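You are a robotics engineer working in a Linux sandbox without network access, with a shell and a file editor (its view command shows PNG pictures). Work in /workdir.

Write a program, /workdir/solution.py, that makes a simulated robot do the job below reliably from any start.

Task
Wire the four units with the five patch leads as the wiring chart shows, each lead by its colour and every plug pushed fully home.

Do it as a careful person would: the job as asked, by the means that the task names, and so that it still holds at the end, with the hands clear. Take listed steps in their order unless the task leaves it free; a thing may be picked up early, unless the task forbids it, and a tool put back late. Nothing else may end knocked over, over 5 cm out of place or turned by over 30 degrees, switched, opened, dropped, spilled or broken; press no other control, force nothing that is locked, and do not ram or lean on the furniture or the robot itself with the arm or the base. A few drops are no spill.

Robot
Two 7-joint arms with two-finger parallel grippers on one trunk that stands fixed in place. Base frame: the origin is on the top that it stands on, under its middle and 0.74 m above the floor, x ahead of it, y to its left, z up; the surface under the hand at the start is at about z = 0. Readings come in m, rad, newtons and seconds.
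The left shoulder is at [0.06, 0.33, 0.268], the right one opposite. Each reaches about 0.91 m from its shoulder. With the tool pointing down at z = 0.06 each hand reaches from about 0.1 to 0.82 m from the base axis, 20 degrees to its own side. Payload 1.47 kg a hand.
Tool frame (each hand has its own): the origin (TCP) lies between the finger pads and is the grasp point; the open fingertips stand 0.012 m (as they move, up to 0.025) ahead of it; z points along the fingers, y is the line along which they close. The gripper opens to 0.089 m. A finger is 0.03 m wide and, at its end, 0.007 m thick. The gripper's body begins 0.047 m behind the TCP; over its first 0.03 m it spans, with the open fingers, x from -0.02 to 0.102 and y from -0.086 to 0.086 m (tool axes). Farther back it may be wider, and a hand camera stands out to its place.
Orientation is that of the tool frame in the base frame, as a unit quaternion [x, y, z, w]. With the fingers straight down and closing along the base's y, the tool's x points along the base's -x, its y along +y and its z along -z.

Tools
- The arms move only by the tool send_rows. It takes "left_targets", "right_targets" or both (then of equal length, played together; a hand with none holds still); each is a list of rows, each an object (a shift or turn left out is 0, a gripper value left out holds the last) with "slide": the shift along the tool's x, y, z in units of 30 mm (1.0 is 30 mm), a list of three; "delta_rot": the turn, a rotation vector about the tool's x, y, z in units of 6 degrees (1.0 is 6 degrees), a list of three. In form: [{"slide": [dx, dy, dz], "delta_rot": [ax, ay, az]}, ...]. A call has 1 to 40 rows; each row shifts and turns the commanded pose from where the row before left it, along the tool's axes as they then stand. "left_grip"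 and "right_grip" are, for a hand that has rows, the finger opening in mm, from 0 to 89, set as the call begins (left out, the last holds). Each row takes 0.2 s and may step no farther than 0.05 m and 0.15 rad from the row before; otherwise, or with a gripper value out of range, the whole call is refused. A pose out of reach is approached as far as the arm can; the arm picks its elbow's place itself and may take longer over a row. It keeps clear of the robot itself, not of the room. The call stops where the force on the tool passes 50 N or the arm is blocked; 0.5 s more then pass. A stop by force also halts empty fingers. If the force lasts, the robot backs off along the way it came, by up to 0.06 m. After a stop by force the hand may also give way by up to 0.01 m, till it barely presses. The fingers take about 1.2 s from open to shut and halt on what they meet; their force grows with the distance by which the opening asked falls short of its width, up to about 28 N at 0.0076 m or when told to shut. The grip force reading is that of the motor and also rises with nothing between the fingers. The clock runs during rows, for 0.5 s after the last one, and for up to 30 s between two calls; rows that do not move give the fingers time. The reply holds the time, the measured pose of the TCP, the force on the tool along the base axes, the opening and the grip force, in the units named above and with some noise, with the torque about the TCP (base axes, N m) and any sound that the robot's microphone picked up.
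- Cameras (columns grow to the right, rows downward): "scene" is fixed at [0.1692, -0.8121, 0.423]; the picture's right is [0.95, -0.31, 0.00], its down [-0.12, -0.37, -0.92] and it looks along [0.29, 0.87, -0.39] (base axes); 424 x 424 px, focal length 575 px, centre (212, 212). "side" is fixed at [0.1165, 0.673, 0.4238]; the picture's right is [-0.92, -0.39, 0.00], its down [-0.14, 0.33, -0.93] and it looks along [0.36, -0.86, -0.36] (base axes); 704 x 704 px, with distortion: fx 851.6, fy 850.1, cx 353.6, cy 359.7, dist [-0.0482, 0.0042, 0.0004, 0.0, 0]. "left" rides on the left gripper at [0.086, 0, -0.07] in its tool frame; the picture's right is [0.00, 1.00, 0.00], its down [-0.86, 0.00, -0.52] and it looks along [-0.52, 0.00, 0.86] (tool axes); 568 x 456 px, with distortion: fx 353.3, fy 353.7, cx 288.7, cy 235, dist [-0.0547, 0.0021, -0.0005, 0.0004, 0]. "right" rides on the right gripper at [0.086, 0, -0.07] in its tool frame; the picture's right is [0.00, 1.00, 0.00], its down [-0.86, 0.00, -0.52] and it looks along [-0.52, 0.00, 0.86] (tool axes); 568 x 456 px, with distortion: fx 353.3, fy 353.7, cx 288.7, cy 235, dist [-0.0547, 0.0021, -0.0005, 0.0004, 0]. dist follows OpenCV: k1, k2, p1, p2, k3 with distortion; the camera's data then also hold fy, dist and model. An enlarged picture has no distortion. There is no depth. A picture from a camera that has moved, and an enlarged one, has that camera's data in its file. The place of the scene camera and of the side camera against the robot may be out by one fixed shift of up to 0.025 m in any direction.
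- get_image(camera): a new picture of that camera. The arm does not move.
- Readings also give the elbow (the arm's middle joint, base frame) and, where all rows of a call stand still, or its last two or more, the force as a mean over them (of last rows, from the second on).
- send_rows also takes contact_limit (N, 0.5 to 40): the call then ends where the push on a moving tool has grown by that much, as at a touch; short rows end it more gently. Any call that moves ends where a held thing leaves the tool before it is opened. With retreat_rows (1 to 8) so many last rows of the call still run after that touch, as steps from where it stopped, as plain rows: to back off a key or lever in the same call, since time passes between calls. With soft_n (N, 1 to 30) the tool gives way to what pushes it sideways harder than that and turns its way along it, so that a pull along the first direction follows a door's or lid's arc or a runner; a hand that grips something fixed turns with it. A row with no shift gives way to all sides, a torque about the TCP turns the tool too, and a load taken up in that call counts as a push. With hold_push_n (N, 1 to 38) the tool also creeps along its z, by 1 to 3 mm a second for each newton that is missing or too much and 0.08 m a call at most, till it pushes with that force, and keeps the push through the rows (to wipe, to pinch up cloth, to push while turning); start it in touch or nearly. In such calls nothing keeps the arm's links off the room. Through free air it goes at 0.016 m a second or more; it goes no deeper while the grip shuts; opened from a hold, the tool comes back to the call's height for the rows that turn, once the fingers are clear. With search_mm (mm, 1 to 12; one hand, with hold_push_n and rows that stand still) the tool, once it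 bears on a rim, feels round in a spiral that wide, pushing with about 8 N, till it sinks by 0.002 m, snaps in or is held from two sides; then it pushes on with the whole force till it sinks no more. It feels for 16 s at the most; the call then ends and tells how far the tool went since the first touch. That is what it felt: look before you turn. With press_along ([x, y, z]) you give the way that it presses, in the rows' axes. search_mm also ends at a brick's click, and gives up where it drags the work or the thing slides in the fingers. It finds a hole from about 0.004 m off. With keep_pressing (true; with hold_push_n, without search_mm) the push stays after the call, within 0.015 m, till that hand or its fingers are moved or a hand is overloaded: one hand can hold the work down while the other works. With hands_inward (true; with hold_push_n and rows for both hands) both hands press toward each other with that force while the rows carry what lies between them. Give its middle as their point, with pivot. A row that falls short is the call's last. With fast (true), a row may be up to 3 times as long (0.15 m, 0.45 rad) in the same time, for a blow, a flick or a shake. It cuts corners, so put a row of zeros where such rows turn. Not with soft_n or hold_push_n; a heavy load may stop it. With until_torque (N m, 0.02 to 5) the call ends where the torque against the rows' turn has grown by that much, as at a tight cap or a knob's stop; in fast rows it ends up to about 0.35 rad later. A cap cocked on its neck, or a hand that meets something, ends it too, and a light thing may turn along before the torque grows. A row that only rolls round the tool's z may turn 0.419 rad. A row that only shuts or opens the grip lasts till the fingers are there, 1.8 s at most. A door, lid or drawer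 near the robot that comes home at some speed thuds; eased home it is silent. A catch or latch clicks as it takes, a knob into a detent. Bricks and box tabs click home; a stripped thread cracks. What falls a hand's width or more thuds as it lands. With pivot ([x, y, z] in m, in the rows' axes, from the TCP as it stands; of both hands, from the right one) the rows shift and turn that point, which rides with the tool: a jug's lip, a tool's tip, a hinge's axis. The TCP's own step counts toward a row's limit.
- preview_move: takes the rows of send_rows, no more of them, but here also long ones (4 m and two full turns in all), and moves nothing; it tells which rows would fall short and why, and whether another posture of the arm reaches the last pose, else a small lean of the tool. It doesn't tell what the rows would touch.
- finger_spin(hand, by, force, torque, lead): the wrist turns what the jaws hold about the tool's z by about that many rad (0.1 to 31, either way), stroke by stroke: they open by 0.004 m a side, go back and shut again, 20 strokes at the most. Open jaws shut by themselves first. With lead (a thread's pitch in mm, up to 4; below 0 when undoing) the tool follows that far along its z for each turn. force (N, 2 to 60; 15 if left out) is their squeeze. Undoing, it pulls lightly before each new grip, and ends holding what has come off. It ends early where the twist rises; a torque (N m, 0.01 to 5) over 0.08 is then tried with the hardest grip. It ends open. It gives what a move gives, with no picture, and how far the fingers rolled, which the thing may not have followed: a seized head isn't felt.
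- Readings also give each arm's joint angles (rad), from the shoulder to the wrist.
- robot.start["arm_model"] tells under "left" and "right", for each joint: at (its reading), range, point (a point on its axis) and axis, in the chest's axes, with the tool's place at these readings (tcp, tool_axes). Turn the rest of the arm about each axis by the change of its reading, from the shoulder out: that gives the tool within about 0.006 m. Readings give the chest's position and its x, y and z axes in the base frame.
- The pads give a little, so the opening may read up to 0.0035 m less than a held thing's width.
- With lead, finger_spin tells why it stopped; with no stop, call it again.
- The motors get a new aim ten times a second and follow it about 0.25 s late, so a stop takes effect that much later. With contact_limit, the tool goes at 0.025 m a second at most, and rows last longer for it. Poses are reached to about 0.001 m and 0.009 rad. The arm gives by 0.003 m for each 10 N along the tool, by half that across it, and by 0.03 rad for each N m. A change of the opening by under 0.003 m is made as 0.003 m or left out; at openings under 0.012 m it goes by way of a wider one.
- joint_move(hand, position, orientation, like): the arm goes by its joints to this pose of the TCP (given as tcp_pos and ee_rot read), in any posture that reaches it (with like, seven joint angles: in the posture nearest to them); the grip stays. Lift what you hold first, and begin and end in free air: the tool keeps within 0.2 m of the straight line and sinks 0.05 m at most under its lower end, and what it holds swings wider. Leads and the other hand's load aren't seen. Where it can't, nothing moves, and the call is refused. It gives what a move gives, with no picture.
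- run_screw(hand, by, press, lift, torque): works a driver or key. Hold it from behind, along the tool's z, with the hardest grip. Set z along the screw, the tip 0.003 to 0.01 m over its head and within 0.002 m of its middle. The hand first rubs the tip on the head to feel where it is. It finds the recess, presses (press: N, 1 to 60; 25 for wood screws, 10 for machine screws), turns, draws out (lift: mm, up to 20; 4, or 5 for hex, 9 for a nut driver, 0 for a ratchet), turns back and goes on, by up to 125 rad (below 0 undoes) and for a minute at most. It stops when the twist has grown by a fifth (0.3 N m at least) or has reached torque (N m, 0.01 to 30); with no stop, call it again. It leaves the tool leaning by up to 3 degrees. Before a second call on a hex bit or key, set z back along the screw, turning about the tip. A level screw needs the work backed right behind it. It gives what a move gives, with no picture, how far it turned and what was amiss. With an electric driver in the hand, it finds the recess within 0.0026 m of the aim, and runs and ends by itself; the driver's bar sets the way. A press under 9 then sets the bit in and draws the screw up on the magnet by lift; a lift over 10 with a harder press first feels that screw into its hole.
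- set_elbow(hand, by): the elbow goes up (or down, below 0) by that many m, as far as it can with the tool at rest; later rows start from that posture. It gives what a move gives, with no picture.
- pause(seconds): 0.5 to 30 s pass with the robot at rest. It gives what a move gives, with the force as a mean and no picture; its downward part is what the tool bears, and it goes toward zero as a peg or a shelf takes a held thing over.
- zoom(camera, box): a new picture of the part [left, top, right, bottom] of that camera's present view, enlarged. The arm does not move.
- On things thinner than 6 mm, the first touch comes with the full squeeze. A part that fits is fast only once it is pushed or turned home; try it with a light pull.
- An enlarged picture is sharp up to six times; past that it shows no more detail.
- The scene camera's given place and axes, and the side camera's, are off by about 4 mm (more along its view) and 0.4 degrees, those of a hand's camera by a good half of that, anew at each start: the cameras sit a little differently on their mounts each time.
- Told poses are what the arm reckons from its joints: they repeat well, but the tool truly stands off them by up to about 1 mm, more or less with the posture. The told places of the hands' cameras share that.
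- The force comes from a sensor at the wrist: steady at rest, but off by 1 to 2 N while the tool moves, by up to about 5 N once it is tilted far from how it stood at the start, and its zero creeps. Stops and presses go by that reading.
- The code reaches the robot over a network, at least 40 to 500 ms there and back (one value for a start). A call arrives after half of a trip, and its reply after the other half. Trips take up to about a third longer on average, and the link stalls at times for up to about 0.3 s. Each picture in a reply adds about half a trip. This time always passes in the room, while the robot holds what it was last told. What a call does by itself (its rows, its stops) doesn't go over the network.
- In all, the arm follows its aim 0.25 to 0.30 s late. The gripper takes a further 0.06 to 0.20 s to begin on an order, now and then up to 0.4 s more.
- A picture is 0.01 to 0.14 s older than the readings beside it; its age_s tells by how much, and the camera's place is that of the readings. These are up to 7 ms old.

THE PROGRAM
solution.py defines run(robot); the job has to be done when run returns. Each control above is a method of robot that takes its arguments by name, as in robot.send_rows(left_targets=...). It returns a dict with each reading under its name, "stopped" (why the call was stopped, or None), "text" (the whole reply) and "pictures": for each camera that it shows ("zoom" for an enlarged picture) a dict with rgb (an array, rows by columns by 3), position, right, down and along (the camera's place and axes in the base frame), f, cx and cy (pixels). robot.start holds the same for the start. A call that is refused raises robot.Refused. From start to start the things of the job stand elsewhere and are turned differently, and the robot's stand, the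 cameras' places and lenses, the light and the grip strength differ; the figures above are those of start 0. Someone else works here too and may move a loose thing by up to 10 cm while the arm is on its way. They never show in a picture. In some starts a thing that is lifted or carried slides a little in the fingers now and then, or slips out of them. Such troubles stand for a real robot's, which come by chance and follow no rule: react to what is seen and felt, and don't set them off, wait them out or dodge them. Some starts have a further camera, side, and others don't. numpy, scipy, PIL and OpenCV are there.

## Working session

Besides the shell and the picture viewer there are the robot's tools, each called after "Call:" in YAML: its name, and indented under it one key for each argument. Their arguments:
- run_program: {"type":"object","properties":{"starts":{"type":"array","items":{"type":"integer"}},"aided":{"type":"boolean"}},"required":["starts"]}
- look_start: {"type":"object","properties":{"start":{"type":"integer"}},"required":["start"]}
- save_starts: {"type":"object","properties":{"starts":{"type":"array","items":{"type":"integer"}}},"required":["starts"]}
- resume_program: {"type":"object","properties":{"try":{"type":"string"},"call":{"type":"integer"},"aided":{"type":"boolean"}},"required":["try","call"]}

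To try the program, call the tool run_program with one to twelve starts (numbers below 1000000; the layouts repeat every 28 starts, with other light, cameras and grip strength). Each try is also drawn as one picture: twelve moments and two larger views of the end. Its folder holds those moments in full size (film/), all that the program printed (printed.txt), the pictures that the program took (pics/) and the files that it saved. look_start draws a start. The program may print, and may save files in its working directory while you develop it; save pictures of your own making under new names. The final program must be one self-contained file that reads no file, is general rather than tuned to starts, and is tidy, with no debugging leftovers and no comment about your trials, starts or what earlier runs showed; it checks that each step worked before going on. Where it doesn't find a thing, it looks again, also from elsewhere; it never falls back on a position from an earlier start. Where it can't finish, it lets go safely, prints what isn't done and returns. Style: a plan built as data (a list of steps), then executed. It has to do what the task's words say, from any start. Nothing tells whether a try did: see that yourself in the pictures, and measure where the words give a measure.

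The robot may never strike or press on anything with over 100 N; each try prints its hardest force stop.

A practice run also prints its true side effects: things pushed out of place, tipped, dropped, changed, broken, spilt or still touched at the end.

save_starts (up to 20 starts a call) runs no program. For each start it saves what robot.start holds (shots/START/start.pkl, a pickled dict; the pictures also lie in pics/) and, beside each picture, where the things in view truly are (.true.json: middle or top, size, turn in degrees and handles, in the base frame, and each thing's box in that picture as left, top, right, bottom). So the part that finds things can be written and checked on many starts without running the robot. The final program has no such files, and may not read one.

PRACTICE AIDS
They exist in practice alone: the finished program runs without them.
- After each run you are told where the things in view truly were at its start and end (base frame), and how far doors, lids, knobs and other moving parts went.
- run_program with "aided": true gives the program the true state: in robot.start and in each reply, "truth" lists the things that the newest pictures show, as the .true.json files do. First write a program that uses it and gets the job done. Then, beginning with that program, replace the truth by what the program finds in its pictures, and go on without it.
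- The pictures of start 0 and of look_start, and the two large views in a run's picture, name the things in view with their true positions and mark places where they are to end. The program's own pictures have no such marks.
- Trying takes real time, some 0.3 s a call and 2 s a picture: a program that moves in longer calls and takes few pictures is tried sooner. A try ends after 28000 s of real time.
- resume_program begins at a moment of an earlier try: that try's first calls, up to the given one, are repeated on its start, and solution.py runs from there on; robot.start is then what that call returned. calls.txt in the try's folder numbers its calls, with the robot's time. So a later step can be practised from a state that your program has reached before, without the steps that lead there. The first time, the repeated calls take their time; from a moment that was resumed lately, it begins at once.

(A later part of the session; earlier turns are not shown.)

View /workdir/tmp/a.png

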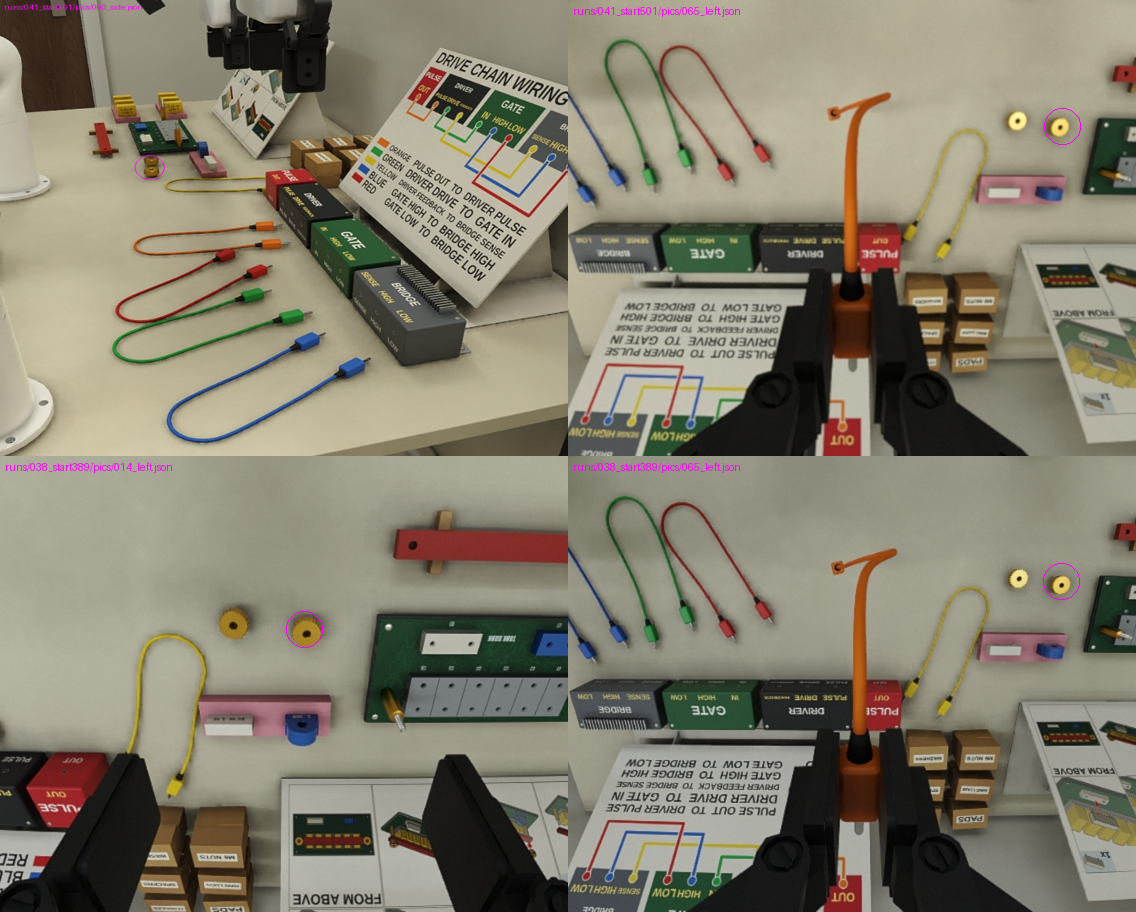

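```bash
cd /workdir && sed -n 1,520p solution.py
```

```text
"""Wire the four units with the five patch leads as the wiring chart shows.

The hands' cameras find the sockets, read the chart and find the plugs. From these a plan is built, one
step for each lead. A lead is lifted by one plug till it hangs free of the others, and its second plug is
let down on a bare spot. Each plug is taken from above, measured in the fingers, pushed home and checked.
"""
import copy
import itertools
from collections import Counter, deque
from dataclasses import dataclass, field, replace
from functools import partial

import cv2
import numpy as np
from scipy.ndimage import gaussian_filter1d, map_coordinates
from scipy.optimize import least_squares
from scipy.signal import find_peaks
from scipy.spatial.transform import Rotation

MM = 1e-3
DEG = np.pi / 180
UP = np.array([0.0, 0.0, 1.0])
SIDE = {"left": 1, "right": -1}

# The labels of pixels: a lead's colour (by its hue in degrees), dark, plain or hidden.
HUES = {"red": (-14, 10), "orange": (15, 36), "yellow": (44, 66), "green": (115, 160), "blue": (205, 240)}
COLOURS = list(HUES)
DARK = len(COLOURS)
PLAIN = DARK + 1
HIDDEN = -1

# The level from which a channel of a picture counts as clipped, and the table's likely tint where it is.
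CLIPPED = 250
TABLE_TINT = np.array([1.33, 1.2, 1.0])

# A lead. A plug's frame lies in the middle of its body, with x along the pin.
BODY_HALF = np.array([13.0, 7.0, 7.0]) * MM
BODY_ROUND = 2.5 * MM
BODY_DIAGONAL = 19.5 * MM
PIN_LENGTH = 14 * MM
BOOT_END = -23 * MM
BOOT_RADII = (4.45 * MM, 2.8 * MM)
CORD_RADIUS = 2 * MM
CORD_LENGTH = 0.36

# The units.
SOCKET_HEIGHT = 36 * MM
RING_RADIUS = 2.5 * MM
UNIT_HEIGHT = 58 * MM
UNIT_DEPTH = 75 * MM
UNIT_MARGIN = 31 * MM

# The gripper, in the tool frame.
CAMERA_MOUNT = np.array([0.0854, 0.0, -0.0696])
CAMERA_AXES = np.array([[0.0, 1.0, 0.0], [-0.8561, 0.0, -0.5168], [-0.5168, 0.0, 0.8561]])
FINGER_HALF = 15 * MM
OPEN_TIP = 11.3 * MM
SHUT_TIP = 25.2 * MM


class Trouble(Exception):
    """A step did not work."""


# ---------------------------------------------------------------- geometry

def unit(v):
    return v / np.linalg.norm(v, axis=-1, keepdims=True)


def wrap(angle):
    return (angle + np.pi) % (2 * np.pi) - np.pi


def turn(axis, angle):
    return Rotation.from_euler(axis, angle).as_matrix()


def heading(yaw):
    return np.stack([np.cos(yaw), np.sin(yaw), np.zeros_like(yaw)], -1)


def grid(*axes):
    return np.stack(np.meshgrid(*axes, indexing="ij"), -1).reshape(-1, len(axes))


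def apart(a, b):
    """The level distance between points."""
    return np.linalg.norm((np.asarray(a) - b)[..., :2], axis=-1)


@dataclass(eq=False)
class Pose:
    p: np.ndarray
    R: np.ndarray

    def __matmul__(self, other):
        return Pose(self.p + self.R @ other.p, self.R @ other.R)

    def inverse(self):
        return Pose(-self.R.T @ self.p, self.R.T)

    def apply(self, points):
        return np.asarray(points) @ self.R.T + self.p

    def shifted(self, shift):
        return Pose(self.p + shift, self.R)

    def at_height(self, z):
        return self.shifted((z - self.p[2]) * UP)

    def level(self):
        return level_pose(self.p, self.yaw)

    def nudged(self, change):
        """This pose, shifted and turned along its own axes."""
        return self @ Pose(np.asarray(change[:3], float), Rotation.from_rotvec(change[3:]).as_matrix())

    @property
    def yaw(self):
        return np.arctan2(-self.R[0, 1], self.R[1, 1])

    @property
    def tilt(self):
        """Of a tool: how far its fingers lean forward."""
        return np.arctan2(self.R[:, 2] @ heading(self.yaw), -self.R[2, 2])


def level_pose(p, yaw):
    return Pose(np.array(p, float), turn("z", yaw))


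def tool_pose(p, yaw=0.0, tilt=0.0):
    """The tool pointing down with its camera behind it, headed along yaw, its fingers leaning forward by tilt."""
    return Pose(np.array(p, float), turn("z", yaw) @ turn("y", np.pi - tilt))


def body_points():
    around = np.unique(unit(grid(*[np.linspace(0, 1, 3)] * 3)[1:]).round(6), axis=0)
    corner = BODY_HALF - BODY_ROUND + BODY_ROUND * around
    return np.vstack([corner * signs for signs in itertools.product((-1, 1), repeat=3)])


def ring_points(x, radius, count=16):
    angle = np.arange(count) * 2 * np.pi / count
    return np.c_[np.full(count, x), radius * np.cos(angle), radius * np.sin(angle)]


BODY = body_points()
ROLLED_BODY = BODY @ turn("x", 45 * DEG)
BOOT = np.vstack([ring_points(-BODY_HALF[0], BOOT_RADII[0]), ring_points(BOOT_END, BOOT_RADII[1])])


# ---------------------------------------------------------------- pictures

def table_colour(rgb):
    pixels = rgb.reshape(-1, 3)[::7].astype(np.float32)
    high, low = pixels.max(1), pixels.min(1)
    pale = (high - low < 0.36 * high) & (high > 0.5 * np.percentile(high, 95))
    colour = np.median(pixels[pale] if pale.any() else pixels, axis=0) + 1e-3
    likely = TABLE_TINT * (colour[2] if colour[2] < CLIPPED else 1.2 * CLIPPED)
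    return np.where(colour < CLIPPED, colour, np.maximum(colour, likely))


def balanced(rgb, white):
    """A picture in shares of the table's colour. If it is overexposed, its clipped channels are guessed
    from the others: to grey where these are bright too, and else to a lead's strong colour."""
    shares = (rgb / white).astype(np.float32)
    if white.max() < CLIPPED:
        return shares
    clipped = rgb >= CLIPPED
    low = np.where(clipped, np.inf, shares).min(2, keepdims=True)
    least = (clipped * shares).max(2, keepdims=True)
    pale = np.clip((low * white.max() / CLIPPED - 0.8) / 0.2, 0, 1)
    strong = np.clip(4.5 * low, least, 1.1) * np.where(clipped[..., 2:], [1, 0.6, 1.2], 1)
    guess = pale * np.minimum(low, 1) + (1 - pale) * strong
    return np.where(clipped, np.maximum(shares, guess), shares).astype(np.float32)


def sample(image, pixels):
    if image.ndim == 3:
        return np.stack([sample(image[..., channel], pixels) for channel in range(3)], -1)
    return map_coordinates(image, [pixels[..., 1], pixels[..., 0]], order=1, mode="nearest")


def disc(radius):
    return cv2.getStructuringElement(cv2.MORPH_ELLIPSE, (2 * radius + 1,) * 2)


class View:
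    """A picture from a hand's camera, balanced on the table's colour, with a label for each pixel."""

    def __init__(self, picture, tcp, mount, white=None):
        u, _, vt = np.linalg.svd(np.array([picture[axis] for axis in ("right", "down", "along")], float))
        self.R = u @ vt
        self.tool = Pose(np.array(tcp, float), self.R.T @ CAMERA_AXES)
        self.p = self.tool.apply(mount)
        self.f = np.array([picture["f"], picture.get("fy", picture["f"])], float)
        self.centre = np.array([picture["cx"], picture["cy"]], float)
        self.dist = np.array(picture.get("dist", np.zeros(5)), float)
        self.white = table_colour(picture["rgb"]) if white is None else white
        self.rgb = cv2.GaussianBlur(balanced(picture["rgb"], self.white), (0, 0), 0.6)
        hue, saturation, self.value = cv2.split(cv2.cvtColor(self.rgb, cv2.COLOR_RGB2HSV))
        self.paleness = self.rgb.min(2)
        hue = (hue + 60) % 360 - 60
        vivid = (saturation > 0.42) & (self.value * saturation > 0.17)
        self.labels = np.where(self.value < 0.42, DARK, PLAIN).astype(np.int8)
        for index, (low, high) in enumerate(HUES.values()):
            self.labels[vivid & (hue > low) & (hue < high)] = index

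    def project(self, points):
        local = (np.asarray(points) - self.p) @ self.R.T
        xy = np.clip(local[..., :2] / np.maximum(local[..., 2:], 1e-3), -1.5, 1.5)
        x, y = xy[..., 0], xy[..., 1]
        k1, k2, p1, p2, k3 = self.dist
        r2 = x * x + y * y
        radial = 1 + r2 * (k1 + r2 * (k2 + r2 * k3))
        bent = np.stack([x * radial + 2 * p1 * x * y + p2 * (r2 + 2 * x * x),
                         y * radial + p1 * (r2 + 2 * y * y) + 2 * p2 * x * y], -1)
        return bent * self.f + self.centre

    def back_project(self, pixels, z):
        """The points at this height that these pixels show."""
        matrix = np.array([[self.f[0], 0, self.centre[0]], [0, self.f[1], self.centre[1]], [0, 0, 1]])
        xy = cv2.undistortPoints(np.asarray(pixels, float).reshape(-1, 1, 2), matrix, self.dist)[:, 0]
        rays = np.c_[xy, np.ones(len(xy))] @ self.R
        return self.p + rays * (z - self.p[2]) / np.minimum(rays[:, 2:], -1e-3)

    def scale(self, point):
        """Pixels per metre at that point."""
        return self.f[0] / max((point - self.p) @ self.R[2], 0.01)

    def label_of(self, pixels):
        u, v = np.rint(pixels[..., 0]).astype(int), np.rint(pixels[..., 1]).astype(int)
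        height, width = self.labels.shape
        inside = (u >= 0) & (u < width) & (v >= 0) & (v < height)
        return np.where(inside, self.labels[np.clip(v, 0, height - 1), np.clip(u, 0, width - 1)], HIDDEN)

    def label_at(self, points):
        return self.label_of(self.project(points))

    def mask(self, colour):
        """The pixels of this colour, without the thin fringes where two other colours meet."""
        return cv2.morphologyEx((self.labels == COLOURS.index(colour)).astype(np.uint8), cv2.MORPH_OPEN, disc(1))

    def without(self, pixels):
        view = copy.copy(self)
        view.labels = np.where(pixels, HIDDEN, self.labels).astype(np.int8)
        return view

    def only(self, colour):
        """This view without what the other leads cover."""
        others = cv2.dilate(sum(self.mask(other) for other in COLOURS if other != colour), disc(1))
        return self.without((others > 0) & (self.labels != COLOURS.index(colour)))

    def hull(self, points):
        return cv2.convexHull(self.project(points).astype(np.float32))

    def covered(self, points):
        """The pixels that the convex solid with these corners covers."""
        corners = np.rint(self.hull(points)).astype(np.int32)
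        return cv2.fillConvexPoly(np.zeros(self.labels.shape, np.uint8), corners, 1) > 0

    def hide(self, points):
        self.labels[self.covered(points)] = HIDDEN

    def hide_fingers(self, opening):
        tip = SHUT_TIP if opening < 0.06 else OPEN_TIP + 2 * MM
        across = (-FINGER_HALF - MM, FINGER_HALF + MM)
        for side in (-1, 1):
            pad = grid(across, side * (opening / 2 + np.array([-MM, 15 * MM])), (tip + MM, tip - 42 * MM))
            link = grid(across, side * (opening / 2 + np.array([0, 55 * MM])), [tip - 70 * MM])
            self.hide(self.tool.apply(pad))
            self.hide(self.tool.apply(np.vstack([pad[1::2], link])))


def share(views, points, labels, unseen=0.0):
    """The part of these points (along the last axis but one) that shows any of the labels, where they are seen."""
    found = np.array([view.label_at(points) for view in views])
    seen = (found != HIDDEN).sum((0, -1))
    return np.where(seen > points.shape[-2] / 2, np.isin(found, labels).sum((0, -1)) / np.maximum(seen, 1), unseen)


def find_mount(pictures, opening):
    """Where a camera truly sits on its gripper, from the outlines of the open fingers in its pictures; or None."""
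    picture = dict(pictures[0], rgb=np.max([each["rgb"] for each in pictures], axis=0))
    picture.update(zip(("right", "down", "along"), CAMERA_AXES))
    view = View(picture, np.zeros(3), CAMERA_MOUNT)
    marks = []
    for side in (-1, 1):
        y = side * opening / 2
        marks += [([x, y, OPEN_TIP], [1, 0, 0], [0, 0, 1]) for x in np.linspace(-9, 10, 12) * MM]
        marks += [([-FINGER_HALF, y, z], [0, 0, 1], [-1, 0, 0]) for z in np.linspace(-18, 6, 16) * MM]
        marks += [([FINGER_HALF, y + side * out, OPEN_TIP], [0, 1, 0], [1, 0, 1])
                  for out in np.linspace(3.4, 5.6, 6) * MM]
    points, along, outward = (np.array(column, float) for column in zip(*marks))
    shift = np.zeros(3)
    for reach in (24, 8, 3):
        pixels = view.project(points - shift)
        normals = unit(view.project(points - shift + along * MM) - pixels)[:, ::-1] * [-1, 1]
        normals *= np.sign(((view.project(points - shift + outward * MM) - pixels) * normals).sum(1))[:, None]
        lines = pixels[:, None] + np.arange(-reach - 3, reach + 3.1, 0.25)[:, None] * normals[:, None]
        profiles = sample(view.value, lines)
        on_finger = np.maximum.accumulate(profiles, 1)[:, :-22] < 0.42
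        rise = gaussian_filter1d(profiles, 3, axis=1, order=1)[:, 11:-11] * on_finger
        found = rise.max(1) > 0.012
        if found.mean() < 0.5:
            return None
        edges = lines[np.arange(len(lines)), rise.argmax(1) + 11]
        fit = least_squares(lambda x: ((view.project(points - x * MM) - edges) * normals).sum(1)[found],
                            shift / MM, loss="cauchy", f_scale=0.5)
        shift = fit.x * MM
    return CAMERA_MOUNT + shift if np.median(abs(fit.fun)) < 0.7 else None


# ---------------------------------------------------------------- the units and the chart

@dataclass
class Rack:
    """The row of units: its sockets from left to right, and the way into them."""
    sockets: np.ndarray
    yaw: float

    def seat(self, socket):
        """The pose of a plug that is home in this socket."""
        return level_pose(self.sockets[socket] - BODY_HALF[0] * heading(self.yaw), self.yaw)

    def depth(self, points):
        """How far these points lie beyond the units' faces."""
        return (points - self.sockets.mean(0)) @ heading(self.yaw)

    def held_back(self, pose, depth):
        """This pose, drawn back if it lies deeper than that."""
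        return pose.shifted(-max(0, self.depth(pose.p) - depth) * heading(self.yaw))

    def bench(self):
        """Spots on the table before the units where a plug may be laid."""
        length = apart(self.sockets[0], self.sockets[-1])
        spots = grid(np.arange(-0.28, -0.055, 0.01), np.arange(-0.07, length + 0.06, 0.01), [BODY_HALF[2]])
        return level_pose(self.sockets[-1] * [1, 1, 0], self.yaw).apply(spots)

    def solid(self, count=2):
        length = apart(self.sockets[0], self.sockets[-1])
        box = grid(np.linspace(0, UNIT_DEPTH, 2 + count // 8), np.linspace(-UNIT_MARGIN, length + UNIT_MARGIN, count),
                   (0, UNIT_HEIGHT))
        return level_pose(self.sockets[-1] * [1, 1, 0], self.yaw).apply(box)


def ring_scores(view, centres):
    """How much a socket, a pale ring round a dark hole, stands out at each of these places."""
    ring, hole, face = (sample(view.paleness, view.project(centres[:, None] + ring_points(0, radius, count)))
                        for radius, count in ((RING_RADIUS, 16), (0.8 * MM, 4), (4.6 * MM, 16)))
    ring = ring.reshape(-1, 8, 2).mean(2)
    around = np.maximum(hole.max(1), 0.7 * face.mean(1))
    return (ring.min(1) + ring.mean(1)) / 2 - around - 1.5 * face.std(1)


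def best_ring(view, near, reach):
    """The best socket within reach of a point, at that point's height, and its score."""
    for step, span in ((0.5 * MM, reach), (0.1 * MM, 0.5 * MM)):
        offsets = np.arange(-span, span + step / 2, step)
        centres = near + grid(offsets, offsets, [0])
        scores = ring_scores(view, centres)
        near = centres[scores.argmax()]
    return near, scores.max()


def find_rings(view):
    """Places at the sockets' height where the view shows something like a socket."""
    hollow = cv2.GaussianBlur(cv2.morphologyEx(view.paleness, cv2.MORPH_BLACKHAT, np.ones((7, 7))), (0, 0), 1.2)
    peaks = (hollow == cv2.dilate(hollow, np.ones((5, 5)))) & (hollow > 0.03) & (view.labels != HIDDEN)
    places = view.back_project(np.argwhere(peaks)[:, ::-1], SOCKET_HEIGHT)
    places = places[apart(places, view.p) < 0.33]
    rings = [best_ring(view, place, 1.5 * MM) for place in places[ring_scores(view, places) > -0.1]]
    return [place for place, score in rings if score > 0.04]


def crossing(eyes, targets):
    """The point nearest to the lines of sight from these eyes to these targets."""
    rays = unit(targets - eyes)
    across = np.eye(3) - rays[:, :, None] * rays[:, None, :]
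    return np.linalg.solve(across.sum(0), (across @ eyes[:, :, None]).sum(0))[:, 0]


def find_rack(views, count):
    """The straight row of that many sockets, each seen in two views or more; or None."""
    rings = sorted(((place, view.p) for view in views for place in find_rings(view)), key=lambda ring: -ring[0][1])
    if len(rings) < 2 * count:
        return None
    places, eyes = (np.array(column) for column in zip(*rings))
    rows = {tuple(np.flatnonzero(abs((places - place) @ heading(yaw)) < tolerance * MM))
            for place in places for yaw in np.arange(-8, 8.1, 0.25) * DEG for tolerance in (3, 7)}
    for row in map(np.array, sorted(rows, key=len, reverse=True)):
        groups = np.split(row, np.flatnonzero(np.diff(places[row, 1]) < -9 * MM) + 1)
        groups = [group for group in groups if np.ptp(eyes[group, 1]) > 0.03]
        if len(groups) != count:
            continue
        sockets = np.array([crossing(eyes[group], places[group]) for group in groups])
        if np.diff(sockets[:, 1]).max() < -0.025 and abs(sockets[:, 2] - SOCKET_HEIGHT).max() < 10 * MM:
            slope, offset = np.polyfit(sockets[:, 1], sockets[:, 0], 1)
            y = sockets[:, 1]
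            return Rack(np.c_[offset + slope * y, y, np.full(count, SOCKET_HEIGHT)], -np.arctan(slope))
    return None


def chart_colours(view):
    """The colours of the lines that leave the chart's terminals, from left to right; none if in doubt."""
    votes = Counter()
    for row in view.labels[:, ::-1]:
        runs = [(label, len(list(run))) for label, run in itertools.groupby(row)]
        lines = tuple(COLOURS[label] for label, length in runs if 0 <= label < DARK and length <= 9)
        if sorted(lines) == sorted(COLOURS * 2):
            votes[lines] += 1
    if not votes or max(votes.values()) < max(4, 0.7 * votes.total()):
        return ()
    return votes.most_common(1)[0][0]


# ---------------------------------------------------------------- plugs and cords

ON_BODY = grid((-10, -5, 0, 5, 10), (-4.5, 0, 4.5), [2]) * MM
ON_BOOT = grid((-16.5, -19, -21), (-1.5, 1.5), [0.5]) * MM
ON_CORD = grid((-27, -31), [0], [-0.5]) * MM
BESIDE = np.vstack([grid((-9, 0, 9), (-13.5, 13.5), [0]), grid([20], (-4, 4), [0]), grid([-21], (-8, 8), [0])]) * MM
AROUND = grid(np.arange(-120, 61, 2), np.arange(-50, 51, 2), [0]) * MM
HEIGHTS = np.arange(-10, 51, 2.5) * MM
LYING = np.array([4 * MM, 4 * MM, 0.7 * MM, 5 * DEG, 4 * DEG, 12 * DEG])
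SEATED = np.array([4 * MM, 1 * MM, 0.3 * MM, 5 * DEG, 0.5 * DEG, 0.5 * DEG])


def outline(view, pose, shape, count):
    """Points of a convex shape on its outline in the view, with the outward normals in the picture."""
    pixels = view.project(pose.apply(shape))
    start = cv2.convexHull(pixels.astype(np.float32), returnPoints=False)[:, 0]
    end = np.roll(start, -1)
    edges = pixels[end] - pixels[start]
    lengths = np.linalg.norm(edges, axis=1) + 1e-9
    along = (np.arange(count) + 0.5) / count * lengths.sum()
    k = np.searchsorted(np.cumsum(lengths), along)
    part = (1 - (np.cumsum(lengths)[k] - along) / lengths[k])[:, None]
    points = shape[start[k]] * (1 - part) + shape[end[k]] * part
    normals = edges[k][:, ::-1] * [1, -1] / lengths[k][:, None]
    outward = ((pixels[start[k]] - pixels.mean(0)) * normals).sum(1) > 0
    return points, np.where(outward[:, None], normals, -normals)


def match_edges(view, pose, shape, label, others, reach, count):
    """Where the outline of a shape truly lies: the nearest step, along each normal, from its label to any other.
    Returns the shape's points, the normals, the edges found, and how many points could be seen at all."""
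    points, normals = outline(view, pose, shape, count)
    pixels = view.project(pose.apply(points))
    scale = view.scale(pose.p)
    hull = view.hull(pose.apply(others))
    free = np.array([cv2.pointPolygonTest(hull, (float(u), float(v)), True) < -0.3 * MM * scale for u, v in pixels])
    free &= view.label_of(pixels) != HIDDEN
    points, normals, pixels = points[free], normals[free], pixels[free]
    step = max(0.25, 0.04 * MM * scale)
    rim = int(max(1.5, 0.7 * MM * scale) / step)
    half = int(reach * scale / step) + rim
    offsets = np.arange(-half, half + 1) * step
    lines = pixels[:, None] + offsets[:, None] * normals[:, None]
    labels = view.label_of(lines)
    total = np.cumsum(np.where(labels == HIDDEN, 0.5, labels == label), axis=1)
    contrast = (2 * total[:, rim:-rim] - total[:, :-2 * rim] - total[:, 2 * rim:]) / rim
    best = np.argmax(contrast - 0.3 * abs(offsets[rim:-rim]) / (reach * scale), axis=1)
    rows = np.arange(len(best))
    found = contrast[rows, best] > 0.7
    colours = sample(view.rgb, lines[rows[:, None], best[:, None] + np.arange(2 * rim + 1)])
    change = colours[:, -1:] - colours[:, :1]
    beyond = ((colours - colours[:, :1]) * change).sum(2) / ((change * change).sum(2) + 1e-6)
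    middle = offsets[best] + step * ((1 - np.clip(beyond, 0, 1)).sum(1) - 0.5)
    edges = pixels + middle[:, None] * normals
    return points[found], normals[found], edges[found], len(found)


def fit_outlines(views, colour, body, guess, freedom):
    """Lay the outlines of a plug's body and boot on the views. freedom is how far each of the guess's
    six coordinates may be out. Returns the pose and the share of the body's outline that agrees with it."""
    change = np.zeros(6)
    for reach in np.array([4, 2, 1.2]) * MM:
        pose = guess.nudged(change * freedom)
        bodies = [(view, *match_edges(view, pose, body, COLOURS.index(colour), BOOT, reach, 60)) for view in views]
        boots = [(view, *match_edges(view, pose, BOOT, DARK, body * 0.9, reach, 20)) for view in views]

        def misses(x, matches):
            trial = guess.nudged(x * freedom)
            return np.concatenate([((view.project(trial.apply(points)) - edges) * normals).sum(1) / view.scale(pose.p)
                                   for view, points, normals, edges, _ in matches])

        def residuals(x):
            miss = misses(x, bodies + boots) / (0.25 * reach)
            return np.r_[np.sign(miss) * np.sqrt(np.log1p(miss ** 2)), x]

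        change = least_squares(residuals, change, max_nfev=12).x
    agreement = (abs(misses(change, bodies)) < 0.9 * MM).sum() / max(30, sum(match[-1] for match in bodies))
    return guess.nudged(change * freedom), agreement


def fit_plug(views, colour, guess, freedom):
    """The pose of a plug near this guess, flat or rolled onto an edge by its cord, and how well the views agree."""
    views = [view for view in views if (view.label_at(guess.apply(ON_BODY)) != HIDDEN).mean() > 0.3]
    if not views:
        return guess, 0.0
    flat = fit_outlines(views, colour, BODY, guess, freedom)
    if flat[1] > 0.85:
        return flat
    rolled = fit_outlines(views, colour, ROLLED_BODY, guess.at_height(max(guess.p[2], BODY_DIAGONAL / 2)), freedom)
    return rolled if rolled[1] > max(0.6, flat[1] + 0.15) else flat


def plug_scores(views, colour, places, yaws):
    """How well a plug lying flat at each place, with each yaw, explains the views."""
    label = COLOURS.index(colour)

    def part(marks, wanted, unseen):
        turned = np.array([marks @ turn("z", yaw).T for yaw in yaws])
        return share(views, places[:, None, None] + turned, wanted, unseen)

    return (0.5 * part(ON_BODY, label, 0) + 0.35 * part(ON_BOOT, DARK, 0.5) + 0.15 * part(ON_CORD, label, 0.5)
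            - 0.5 * part(BESIDE, label, 0.2))
```

```bash
cd /workdir && sed -n 521,1060p solution.py
```

```text
def has_tail(views, colour, plug, unseen):
    """Whether the views show a boot or a cord behind this plug, as they don't behind other things of its colour."""
    boot = share(views, plug.apply(ON_BOOT), DARK, unseen)
    cord = share(views, plug.apply(ON_CORD), COLOURS.index(colour))
    return max(boot, cord) > 0.4


def find_plugs(views, colour, rack):
    """The loose plugs of this colour in the views, the clearest first."""
    views = [view.only(colour) for view in views]
    places = []
    for view in views:
        size = max(3, round(8 * MM * view.f[0] / view.p[2]))
        own, seen = (cv2.blur(pixels.astype(np.float32), (size, size))
                     for pixels in (view.labels == COLOURS.index(colour), view.labels != HIDDEN))
        dense = own > np.maximum(0.75 * seen, 0.3)
        if dense.any():
            places.append(view.back_project(np.argwhere(dense)[::3, ::-1], BODY_HALF[2]))
    if not places:
        return []
    places = np.unique(np.rint(np.vstack(places)[:, :2] / (3 * MM)), axis=0) * 3 * MM
    places = np.c_[places, np.full(len(places), BODY_HALF[2])]
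    beside = abs(places[:, 1] - np.clip(places[:, 1], *rack.sockets[[-1, 0], 1])) > UNIT_MARGIN + 4 * MM
    places = places[(rack.depth(places) < UNIT_DEPTH * beside) & (apart(places, rack.sockets.mean(0)) < 0.5)]
    yaws = np.arange(-180, 180, 12) * DEG
    scores = plug_scores(views, colour, places, yaws)
    plugs = {}
    for _ in range(4):
        if not scores.size or scores.max() < 0.5:
            break
        place, yaw = np.unravel_index(scores.argmax(), scores.shape)
        pose, agreement = fit_plug(views, colour, level_pose(places[place], yaws[yaw]), LYING)
        scores[apart(places, places[place]) < 13 * MM] = 0
        new = all(apart(pose.p, other.p) > 12 * MM for other in plugs)
        if new and agreement > 0.45 and has_tail(views, colour, pose, 0):
            plugs[pose] = agreement
    return sorted(plugs, key=plugs.get, reverse=True)


def cords_near(views, place, plugs):
    """Points of the cords round a level place, in its frame, and their labels: at each spot, the middle of the
    heights at which the views agree on a cord. plugs lists the colours and poses of what is no cord."""
    points = place.at_height(0).apply(AROUND)[:, None] + HEIGHTS[:, None] * UP
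    found = []
    for view in sorted(views, key=lambda view: np.linalg.norm(view.p - place.p))[:3]:
        for colour, plug in plugs:
            solid = view.covered(plug.apply(np.vstack([BODY, BOOT]) * [1.1, 1.25, 1.25]))
            view = view.without(solid & np.isin(view.labels, (COLOURS.index(colour), DARK)))
        found.append(view.label_at(points))
    found = np.array(found)
    cords, labels = [], []
    for label in range(DARK):
        agreed = ((found == label).sum(0) >= 2) & (found < DARK).all(0)
        spots = agreed.sum(1) >= 2
        heights = agreed[spots] @ HEIGHTS / agreed[spots].sum(1)
        cords.append(AROUND[spots] + (np.maximum(heights, CORD_RADIUS) - place.p[2])[:, None] * UP)
        labels += [label] * spots.sum()
    return np.vstack(cords), np.array(labels, int)


def lies_over(view, upper, lower):
    """Whether the view shows the cord of the one colour cutting across that of the other."""
    pieces = view.mask(lower)
    pieces |= cv2.dilate(pieces, disc(7)) & (view.labels == DARK) & ~cv2.dilate(view.mask(upper), disc(3))
    count, index = cv2.connectedComponents(pieces)
    sizes = np.bincount(index[view.mask(lower) > 0], minlength=count)
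    long = np.isin(index, np.flatnonzero(sizes > 30))
    bridges = cv2.dilate(view.mask(upper), disc(4)) & cv2.dilate(long.astype(np.uint8), disc(14))
    return len(np.unique(cv2.connectedComponents(long | bridges)[1][long])) < len(np.unique(index[long]))


def bend_side(view, colour):
    """To which side, left (1) or right (-1), the lead that hangs from the fingers is bent. A cord keeps
    the bend in which it lay; hanging, its upper part, which is near and so looks thick, bulges the other way."""
    pixels = np.argwhere(cv2.morphologyEx(view.mask(colour), cv2.MORPH_OPEN, disc(3)))[:, ::-1]
    if not len(pixels):
        return 1
    points = view.back_project(pixels, view.tool.p[2] - 0.05) - view.tool.p
    points = points[abs(points[:, 1]) < 0.035]
    rearmost = points[points[:, 0].argsort()[:len(points) // 20]]
    return -1 if rearmost[:, 1].sum() > 0 else 1


def measure_held(view, colour, expected, rolled):
    """The pose of the plug in the fingers, from four edges along it: both ends of the boot and of the body."""
    ray = unit(expected.p - view.p)
    onward = unit(np.cross(expected.R[:, 1], -ray))
    step = 0.05 * MM
    steps = np.arange(-32 * MM, 28 * MM, step)

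    def line(aside):
        return view.project(expected.p + aside * expected.R[:, 1] + steps[:, None] * onward)

    def edges(*asides):
        colours = np.mean([sample(view.rgb, line(aside)) for aside in asides], axis=0)
        slope = np.linalg.norm(gaussian_filter1d(colours, 4, axis=0, order=1), axis=1) * MM / step
        return steps[find_peaks(slope, height=0.25, prominence=0.2)[0]]

    def ends(aside, label, near, candidates):
        """The bounds of the stretch with this label, set on the edges near them; NaN if there is no such stretch."""
        inside = view.label_of(line(aside)) == label
        bounds = steps[np.flatnonzero(np.diff(np.r_[False, inside[:-1], False]))].reshape(-1, 2)
        bounds = bounds[np.diff(bounds)[:, 0] > 3 * MM]
        if not len(bounds) or not len(candidates):
            return np.full(2, np.nan)
        bounds = bounds[abs(bounds.mean(1) - near).argmin()]
        misses = abs(candidates - bounds[:, None])
        return np.where(misses.min(1) < 1.2 * MM, candidates[misses.argmin(1)], bounds)

    boot = ends(0, DARK, -10 * MM, edges(-0.6 * MM, 0.6 * MM))
    rears = [ends(aside, COLOURS.index(colour), boot[1] + 5 * MM, edges(aside))[0] for aside in (-5.2 * MM, 5.2 * MM)]
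    rears = [rear for rear in (*rears, np.mean(rears)) if np.isfinite(rear + boot.sum())]
    fronts = [edge for edge in edges(-3.6 * MM, 3.6 * MM) if edge > boot[1] + 10 * MM]
    if not rears or not fronts:
        raise Trouble(f"the {colour} plug is not seen in the fingers")
    if np.ptp(rears) < 0.6 * MM:
        rears = rears[-1:]
    length, _, height = BODY_HALF - BODY_ROUND
    low, high = (-1.2 * MM, 2.8 * MM) if rolled else (-height, height)
    marks = np.array([[BOOT_END, 0, CORD_RADIUS], [-BODY_HALF[0], 0, BOOT_RADII[0]],
                      [-length, 0, low], [length, 0, high]])

    def pose_at(x):
        return expected.nudged([x[0] * MM, 0, x[1] * MM, 0, x[2] * DEG, 0])

    def residuals(x, rear, front):
        rays = pose_at(x).apply(marks) - view.p
        seen = [*boot, rear + BODY_ROUND - 0.1 * MM, front - BODY_ROUND]
        misses = rays @ onward / (rays @ ray) * np.linalg.norm(expected.p - view.p) - seen
        return np.r_[misses / (0.15 * MM), x / [2.5, 0.6, 6]]

    fits = [least_squares(residuals, np.zeros(3), args=pair) for pair in itertools.product(rears, fronts)]
    fit = min(fits, key=lambda each: each.cost)
    if abs(fit.fun[:4]).max() > 5:
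        raise Trouble(f"the {colour} plug lies oddly in the fingers")
    return pose_at(fit.x)


# ---------------------------------------------------------------- the arms

SHOULDER = {hand: np.array([0.06, 0.33 * side, 0.268]) for hand, side in SIDE.items()}
PARK = {hand: tool_pose([0.27, 0.38 * side, 0.25]) for hand, side in SIDE.items()}
POSTURE = [-1.8, 1.45, 2.3, 2.6, -0.85, 1.8, -2.15]
ROLL_LIMIT = 2.97
REACH = (0.235, 0.665)
SAFE_HEIGHT = 0.11


def strain(hand, place, yaw=0.0):
    """How hard it is for this hand to stand over that place with that yaw; over 1, it cannot."""
    way = place - SHOULDER[hand]
    inward = -SIDE[hand] * (wrap(yaw) - np.arctan2(way[1], way[0]))
    radius = np.hypot(way[0], way[1])
    crowded = any(apart(place, PARK[other].p) < 0.15 for other in SIDE if other != hand)
    camera = place - 0.1 * heading(yaw)
    at_trunk = apart(camera, 0) < 0.06 or min(apart(camera, shoulder) for shoulder in SHOULDER.values()) < 0.09
    if inward > 32 * DEG or radius < REACH[0] or crowded or at_trunk:
        return np.inf
    return max(radius / REACH[1], 0.99 * (inward > -8 * DEG))


def within_reach(hand, place, near, far):
    """The nearest point at this place's height whose level distance from the hand's shoulder lies in that range."""
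    way = (place - SHOULDER[hand]) * [1, 1, 0]
    return place - way + unit(way) * np.clip(np.linalg.norm(way), near, far)


def between(hand, start, goal, stride):
    """Evenly spaced tool poses from start to goal, turning the way round that this hand's wrist allows."""
    first, last = (np.r_[pose.p, wrap(pose.yaw - SIDE[hand] * 70 * DEG) + SIDE[hand] * 70 * DEG, pose.tilt]
                   for pose in (start, goal))
    count = np.ceil(max(np.linalg.norm((last - first)[:3]) / stride, np.linalg.norm((last - first)[3:]) / 0.11, 1))
    return [tool_pose(each[:3], *each[3:]) for each in np.linspace(first, last, int(count) + 1)[1:]]


class Arms:
    """The two arms with their cameras. One works at a time; the other waits at its side."""

    def __init__(self, robot):
        self.robot = robot
        self.reply = robot.start
        self.hand = None
        self.mounts = {}
        self.whites = {}
        self.heard = Counter()

    def call(self, control, **arguments):
        try:
            reply = getattr(self.robot, control)(**arguments)
        except self.robot.Refused as refusal:
            raise Trouble(f"{control} was refused: {refusal}") from refusal
        self.heard.update(sound for sound in ("snap", "pop") if sound in (reply.get("heard") or ""))
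        return reply

    def reading(self, name):
        return np.array(self.reply[f"{self.hand}_{name}"], float)

    @property
    def pose(self):
        return Pose(self.reading("tcp_pos"), Rotation.from_quat(self.reading("ee_rot")).as_matrix())

    @property
    def force(self):
        return self.reading("ft_force")

    @property
    def width(self):
        return float(self.reading("width"))

    def dazzled(self, hand):
        """Whether this hand's camera is overexposed, so that it may take orange for yellow."""
        return hand in self.whites and self.whites[hand].max() >= CLIPPED

    def follow(self, poses, rest=0, grip=None, **options):
        """Send the rows that lead through these poses, then rest. Returns why they stopped, if they did."""
        steps = [before.inverse() @ after for before, after in zip([self.pose] + poses, poses)]
        rows = [{"slide": (step.p / (30 * MM)).tolist(),
                 "delta_rot": (Rotation.from_matrix(step.R).as_rotvec() / (6 * DEG)).tolist()} for step in steps]
        rows += [{}] * rest
        if grip is not None:
            options[f"{self.hand}_grip"] = grip / MM
        for first in range(0, len(rows), 40):
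            self.reply = self.call("send_rows", **{f"{self.hand}_targets": rows[first:first + 40]}, **options)
            if self.reply["stopped"]:
                break
        return self.reply["stopped"]

    def move(self, *way, stride=0.04, **options):
        poses = [self.pose]
        for goal in way:
            poses += between(self.hand, poses[-1], goal, stride)
        return self.follow(poses[1:], **options)

    def slide(self, shift, stride=2 * MM, **options):
        count = max(1, int(np.ceil(np.linalg.norm(shift) / stride)))
        return self.follow([self.pose.shifted(shift * (k + 1) / count) for k in range(count)], **options)

    def grip(self, opening):
        self.follow([], rest=1, grip=opening)
        return self.width

    def fly(self, goal, grip=None):
        """Go to this pose through the free air above the work; if the arm falls short, again from its side."""
        for afresh in (False, True):
            self.use(self.hand, afresh)
            ends = [pose.at_height(SAFE_HEIGHT) for pose in (self.pose, goal) if pose.p[2] < SAFE_HEIGHT - MM]
            stopped = self.move(*ends, goal, rest=2, grip=grip)
            if not stopped and self.miss(goal) > 3 * MM:
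                stopped = self.move(goal, rest=2)
            if stopped:
                break
            if self.miss(goal) < 6 * MM:
                return
        raise Trouble(f"the {self.hand} hand did not get to {goal.p.round(2)}: {stopped or 'it fell short'}")

    def miss(self, goal):
        error = self.pose.inverse() @ goal
        return np.linalg.norm(error.p) + 0.1 * Rotation.from_matrix(error.R).magnitude()

    def park(self):
        """Take the working hand to its side, in the posture from which it reaches the whole row."""
        if self.hand is None:
            return
        goal = PARK[self.hand]
        self.move(self.pose.at_height(max(self.pose.p[2], SAFE_HEIGHT)), goal)
        if self.miss(goal) > 0.01:
            self.move(goal.shifted([0.15, -0.15 * SIDE[self.hand], 0]), goal)
        if self.miss(goal) > 0.01 or abs(self.reading("joint angles") - POSTURE).max() > 0.8:
            self.reply = self.call("joint_move", hand=self.hand, position=goal.p.tolist(),
                                   orientation=Rotation.from_matrix(goal.R).as_quat().tolist(), like=POSTURE)
        self.hand = None

    def use(self, hand, afresh=False):
        """Make this the working hand. One whose joints have run up to their limits starts afresh from its side."""
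        if afresh or hand != self.hand or abs(self.reading("joint angles")[::2]).max() > ROLL_LIMIT:
            self.park()
            self.hand = hand

    def picture(self):
        return self.call("get_image", camera=self.hand)["pictures"][self.hand]

    def calibrate(self, hand):
        """Find where this hand's camera sits, from pictures of the open fingers before different backgrounds."""
        self.use(hand)
        self.use(hand, afresh=True)
        if self.width < 0.085:
            self.follow([], rest=8, grip=0.089)
        pictures = []
        for shift in ([0, 0, 0], [-0.04, -0.12, 0], [0.05, -0.2, -0.05], [0, -0.06, -0.08]):
            self.fly(PARK[hand].shifted(np.array(shift) * [1, SIDE[hand], 1]))
            pictures.append(self.picture())
            if len(pictures) > 1 and (mount := find_mount(pictures, self.width)) is not None:
                self.mounts[hand] = mount
                return
        raise Trouble(f"the {hand} camera does not show the fingers clearly")

    def look(self):
        view = View(self.picture(), self.pose.p, self.mounts[self.hand])
        self.whites[self.hand] = view.white
        view.hide_fingers(self.width)
        return view

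    def look_between_fingers(self):
        picture = self.call("zoom", camera=self.hand, box=[189, 230, 389, 430])["pictures"]["zoom"]
        return View(picture, self.pose.p, self.mounts[self.hand], self.whites[self.hand])


# ---------------------------------------------------------------- grasps

OPENING = 22 * MM
NARROW = 17.5 * MM
SLIT = 12.5 * MM
WIDE = 50 * MM
LOW_TIP = 1.5 * MM
HIGH_TIP = 5 * MM
SWEEP_TIP = 15.5 * MM
TOOL_ON_PLUG = turn("y", np.pi)

# The fingers from above: half their length, how far they reach beyond the opening, and from what height up.
FOOTPRINT = np.array([[15, 7, 0], [10, 14, 9], [14, 26, 46]]) * MM
PLUG_MARKS = np.vstack([grid(np.linspace(-13, 13, 7), (-7, 0, 7), [6]), grid((-16, -20, -23), (-3.5, 3.5), [3]),
                        grid((17, 22, 27), (-1.7, 1.7), [2])]) * MM
SEATED_MARKS = np.vstack([PLUG_MARKS, grid((-27, -31, -35, -39), (-2, 2), [0]) * MM])


@dataclass(frozen=True)
class Grasp:
    """How the fingers come to a plug: they go down at the entry, measured from their place on the plug,
    and then go level. To sweep cords off the plug they do so shut, just above it; else open and low.
    Far enough back they take the cord, which may lie aside. barred: another cord crosses behind them.
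    bare: no cord lies where they could pinch it against the plug."""
    setback: float = 6 * MM
    opening: float = OPENING
    tip: float = LOW_TIP
    entry: tuple = (0, 0)
    sweep: bool = False
    aside: float = 0.0
    barred: bool = False
    bare: bool = False

    @property
    def stations(self):
        """Where the fingertips stand in the plug's frame, and the opening: at the entry, in place, and down."""
        opening, tip = (0, SWEEP_TIP) if self.sweep else (self.opening, self.tip)
        place = np.array([-self.setback, self.aside, -BODY_HALF[2]])
        return ((place + [*self.entry, tip], opening), (place + tip * UP, opening),
                (place + self.tip * UP, self.opening))

    @property
    def whole(self):
        """Whether the plug can be pushed home in this grasp."""
        return 4 * MM <= self.setback <= 14 * MM

    @property
    def by_cord(self):
        return self.setback > FINGER_HALF - BOOT_END

    def holds(self, width):
        """Whether fingers that have shut to this width hold what they should, and nothing else."""
        if self.by_cord:
            return 2.5 * MM < width < 2 * CORD_RADIUS + MM
        flat, rolled = 2 * BODY_HALF[1] + 0.35 * MM, BODY_DIAGONAL - 0.7 * MM
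        return flat - 1.85 * MM < width < rolled + 1.4 * MM and (self.bare or not flat < width < rolled)

    @property
    def manner(self):
        return self.by_cord and self.setback, self.sweep, *np.sign(self.entry)


def body_grasps(plug):
    setbacks = (6, 10, 14, 22, -10, -20) + ((4,) if abs(plug.R[2, 0]) < 4 * DEG else ())
    slides = [((along * MM, 0), False) for along in (0, 34)]
    sweeps = [(tuple(entry), True) for entry in grid((0, -26, 24), (0, -12, 12, -22, 22)) * MM]
    return [Grasp(setback * MM, opening, tip, *approach) for setback, opening, tip, approach in
            itertools.product(setbacks, (OPENING, NARROW), (LOW_TIP, HIGH_TIP), slides + sweeps)]


def trail(points):
    """From points of a lead in its plug's frame: how far aside the cord lies, as a function of x."""
    def aside(x, bend):
        return bend * np.minimum(x - BOOT_END, 0) ** 2

    x, y, _ = points[points[:, 0] > -0.1].T
    bend = max(np.linspace(-8, 8, 81), key=lambda each: (abs(y - aside(x, each)) < 2.5 * MM).sum() - abs(each))
    return partial(aside, bend=bend)


def possible_grasps(plug, own, others):
    """The grasps on a plug and on its cord, among these points of its own cord and of others."""
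    aside = trail(own)
    crossings = others[abs(others[:, 1] - aside(others[:, 0])) < 5 * MM, 0]
    grasps = body_grasps(plug)
    for setback, opening in itertools.product(np.array([44, 56, 68, 80]) * MM, (NARROW, SLIT)):
        pinched = (abs(own[:, 0] + setback) < FINGER_HALF) & (abs(own[:, 1] - aside(-setback)) < 4 * MM)
        if pinched.sum() > 8:
            grasps.append(Grasp(setback, opening, LOW_TIP + BODY_HALF[2] - plug.p[2], aside=aside(-setback)))
    bare = (abs(np.vstack([own, others]) / (BODY_HALF + [6 * MM, 7 * MM, 1])) < 1).all(1).sum() < 3
    return [replace(grasp, barred=(abs(crossings + grasp.setback + 0.04) < 0.03).sum() > 2, bare=bare)
            for grasp in grasps]


def tool_at(plug, tips):
    """The tool's pose with its fingertips at this point of a plug's frame, leaning as the plug does."""
    tilt = np.clip(np.arcsin(plug.R[2, 0]), -15 * DEG, 15 * DEG)
    tool = tool_pose(plug.p, plug.yaw, tilt)
    place = tool.apply(TOOL_ON_PLUG @ tips)
    place[2] = max(place[2], LOW_TIP + FINGER_HALF * np.sin(abs(tilt)))
    return Pose(place - SHUT_TIP * tool.R[:, 2], tool.R)


def room(points, tips, opening):
    """The level room that each point has from fingers that have come down to there; below 0, they meet."""
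    along, aside, above = (points - tips).T
    gaps = [np.where(above > height, np.maximum(abs(along) - length, abs(aside) - opening / 2 - reach), np.inf)
            for length, reach, height in FOOTPRINT]
    return np.min(gaps, axis=0)


def hazard(grasp, own, others, loose, fixed):
    """What speaks against a grasp, among these points of the lead's own cord, of other cords,
    of loose plugs and of what cannot give way."""
    entry, place, down = grasp.stations
    cords = np.vstack([own[abs(own[:, 1] - grasp.aside) > min(grasp.opening / 2 - MM, BODY_HALF[1])], others])
    way = (entry, ((entry[0] + place[0]) / 2, entry[1]), down)
    if any((room(fixed, *station) < 1.5 * MM).any() for station in way):
        return np.inf
    total = (0.3 * grasp.sweep + 0.4 * (not grasp.sweep and any(grasp.entry)) + 3 * np.hypot(*grasp.entry)
             + 9 * (OPENING - grasp.opening) + 0.03 * (grasp.tip > LOW_TIP)
             + 8 * min(abs(grasp.setback - Grasp.setback), 0.02) + 2 * grasp.setback * grasp.by_cord)
    descents = [(cords, *entry)] + [(cords[cords[:, 2] < place[0][2]], *down)] * grasp.sweep
    for points, tips, opening in descents:
        met = room(points, tips, opening) < MM
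        caught = met & (abs(points[:, 1] - tips[1]) < (opening or NARROW) / 2 + MM)
        total += 1.5 * min(caught.sum() / 12, 1) + 0.4 * min(met.sum() / 24, 1)
        total += 3 * (room(loose, tips, opening) < MM).any()
    return total + 0.2 * (room(loose, *down) < 2.5 * MM).any()


def cord_path(start, end):
    """About where a lead's cord lies between two plugs: a curve of the cord's length that leaves both straight."""
    t = np.linspace(0, 1, 80)[:, None]
    a, b = (plug.apply([BOOT_END, 0, 0]) for plug in (start, end))
    for pull in np.arange(0.02, 0.26, 0.01):
        path = ((1 - t) ** 3 * a + 3 * t * (1 - t) ** 2 * (a - pull * start.R[:, 0])
                + 3 * t ** 2 * (1 - t) * (b - pull * end.R[:, 0]) + t ** 3 * b)
        if np.linalg.norm(np.diff(path, axis=0), axis=1).sum() > CORD_LENGTH:
            break
    return np.vstack([start.p, path, end.p])


# ---------------------------------------------------------------- the job

HOVER_HEIGHT = 0.1
CARRY_HEIGHT = 0.11
CLEAR_HEIGHT = 0.22
STAND_OFF = 9 * MM

# The hand goes no farther than this beyond the units' faces, as other things may stand there.
FARTHEST = 25 * MM

# A lead that is lifted by one plug hangs free at this height, which the hand has within this range of its shoulder.
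HANG_HEIGHT = 0.47
HANG_REACH = (0.27, 0.5)

# The hand's way while the hanging plug comes down on a spot: ahead of the spot, toward the cord's bend, and up.
LANDING = np.array([[0.085, 0.017, HANG_HEIGHT], [0.085, 0.017, 0.4], [0.04, -0.06, 0.32], [0, -0.12, 0.22]])

# Points round a spot, denser toward its middle, where the table should be bare for a plug to be laid there.
BERTH = np.vstack([radius * heading(np.arange(0, 360, 10) * DEG + 50 * radius) for radius in np.arange(4, 57, 2) * MM])

# Rounds of looks over the bench: the height, how far before the units, and how far to the left of their middle.
SURVEYS = ((0.22, (0.10, 0.25), (-0.22, 0.02, 0.26)),
           (0.20, (0.16,), (0.32, 0.14, -0.10, -0.30)))


@dataclass
class Step:
    """The name of one of Job's steps, and the hand, colour or socket that it is for."""
    action: str
    subject: object = None
    allowed: int = 3
    vital: bool = False
    tries: int = 0
    troubles: int = 0
    freeings: int = 0
    failed: Counter = field(default_factory=Counter)
    shunned: list = field(default_factory=list)


def wire(colour):
    return Step("plug_in", colour, allowed=20)


class Job:
    """What is known of the bench, and the steps that work on it. A step returns the steps that it needs next.
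    seated tells for each filled socket which hand saw its plug at home, and at what depth."""

    def __init__(self, robot):
        self.arms = Arms(robot)
        self.rack = None
        self.wiring = ()
        self.seated = {}
        self.loose = {colour: [] for colour in COLOURS}
        self.laid = {colour: [] for colour in COLOURS}
        self.views = []
        self.gripped = 0.0

    def sockets(self, colour):
        return [socket for socket, wanted in enumerate(self.wiring) if wanted == colour]

    def empty(self, colour):
        return [socket for socket in self.sockets(colour) if socket not in self.seated]

    def filled(self, colour):
        return [socket for socket in self.sockets(colour) if socket in self.seated]

    def missing(self, colour):
        return len(self.loose[colour]) < len(self.empty(colour))

    def stands_proud(self, plug):
        """Whether a plug in a socket is less deep than the others, as when a cord is trapped before it."""
        depths = [depth for _, depth in self.seated.values()]
        return len(depths) > len(COLOURS) and self.rack.depth(plug.p) < np.median(depths) - 2.3 * MM

    def best_hand(self, *poses):
        """The hand that stands over all these poses most easily, or None.
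        The working hand is favoured, and a dazzled one comes last."""
        strains = {hand: max(strain(hand, pose.p, pose.yaw) for pose in poses) for hand in SIDE}
        able = [hand for hand in SIDE if strains[hand] <= 1]
        return min(able, key=lambda hand: (self.arms.dazzled(hand), strains[hand] - 0.12 * (hand == self.arms.hand)),
                   default=None)

    def hand_for(self, colour, plug):
        """The hand that takes this plug, if possible one that reaches its lead's sockets as well; or None."""
        seats = [self.rack.seat(socket) for socket in self.empty(colour)]
        hands = (self.best_hand(plug, *some) for some in (seats, seats[:1], seats[1:], []))
        return next(filter(None, hands), None)
```

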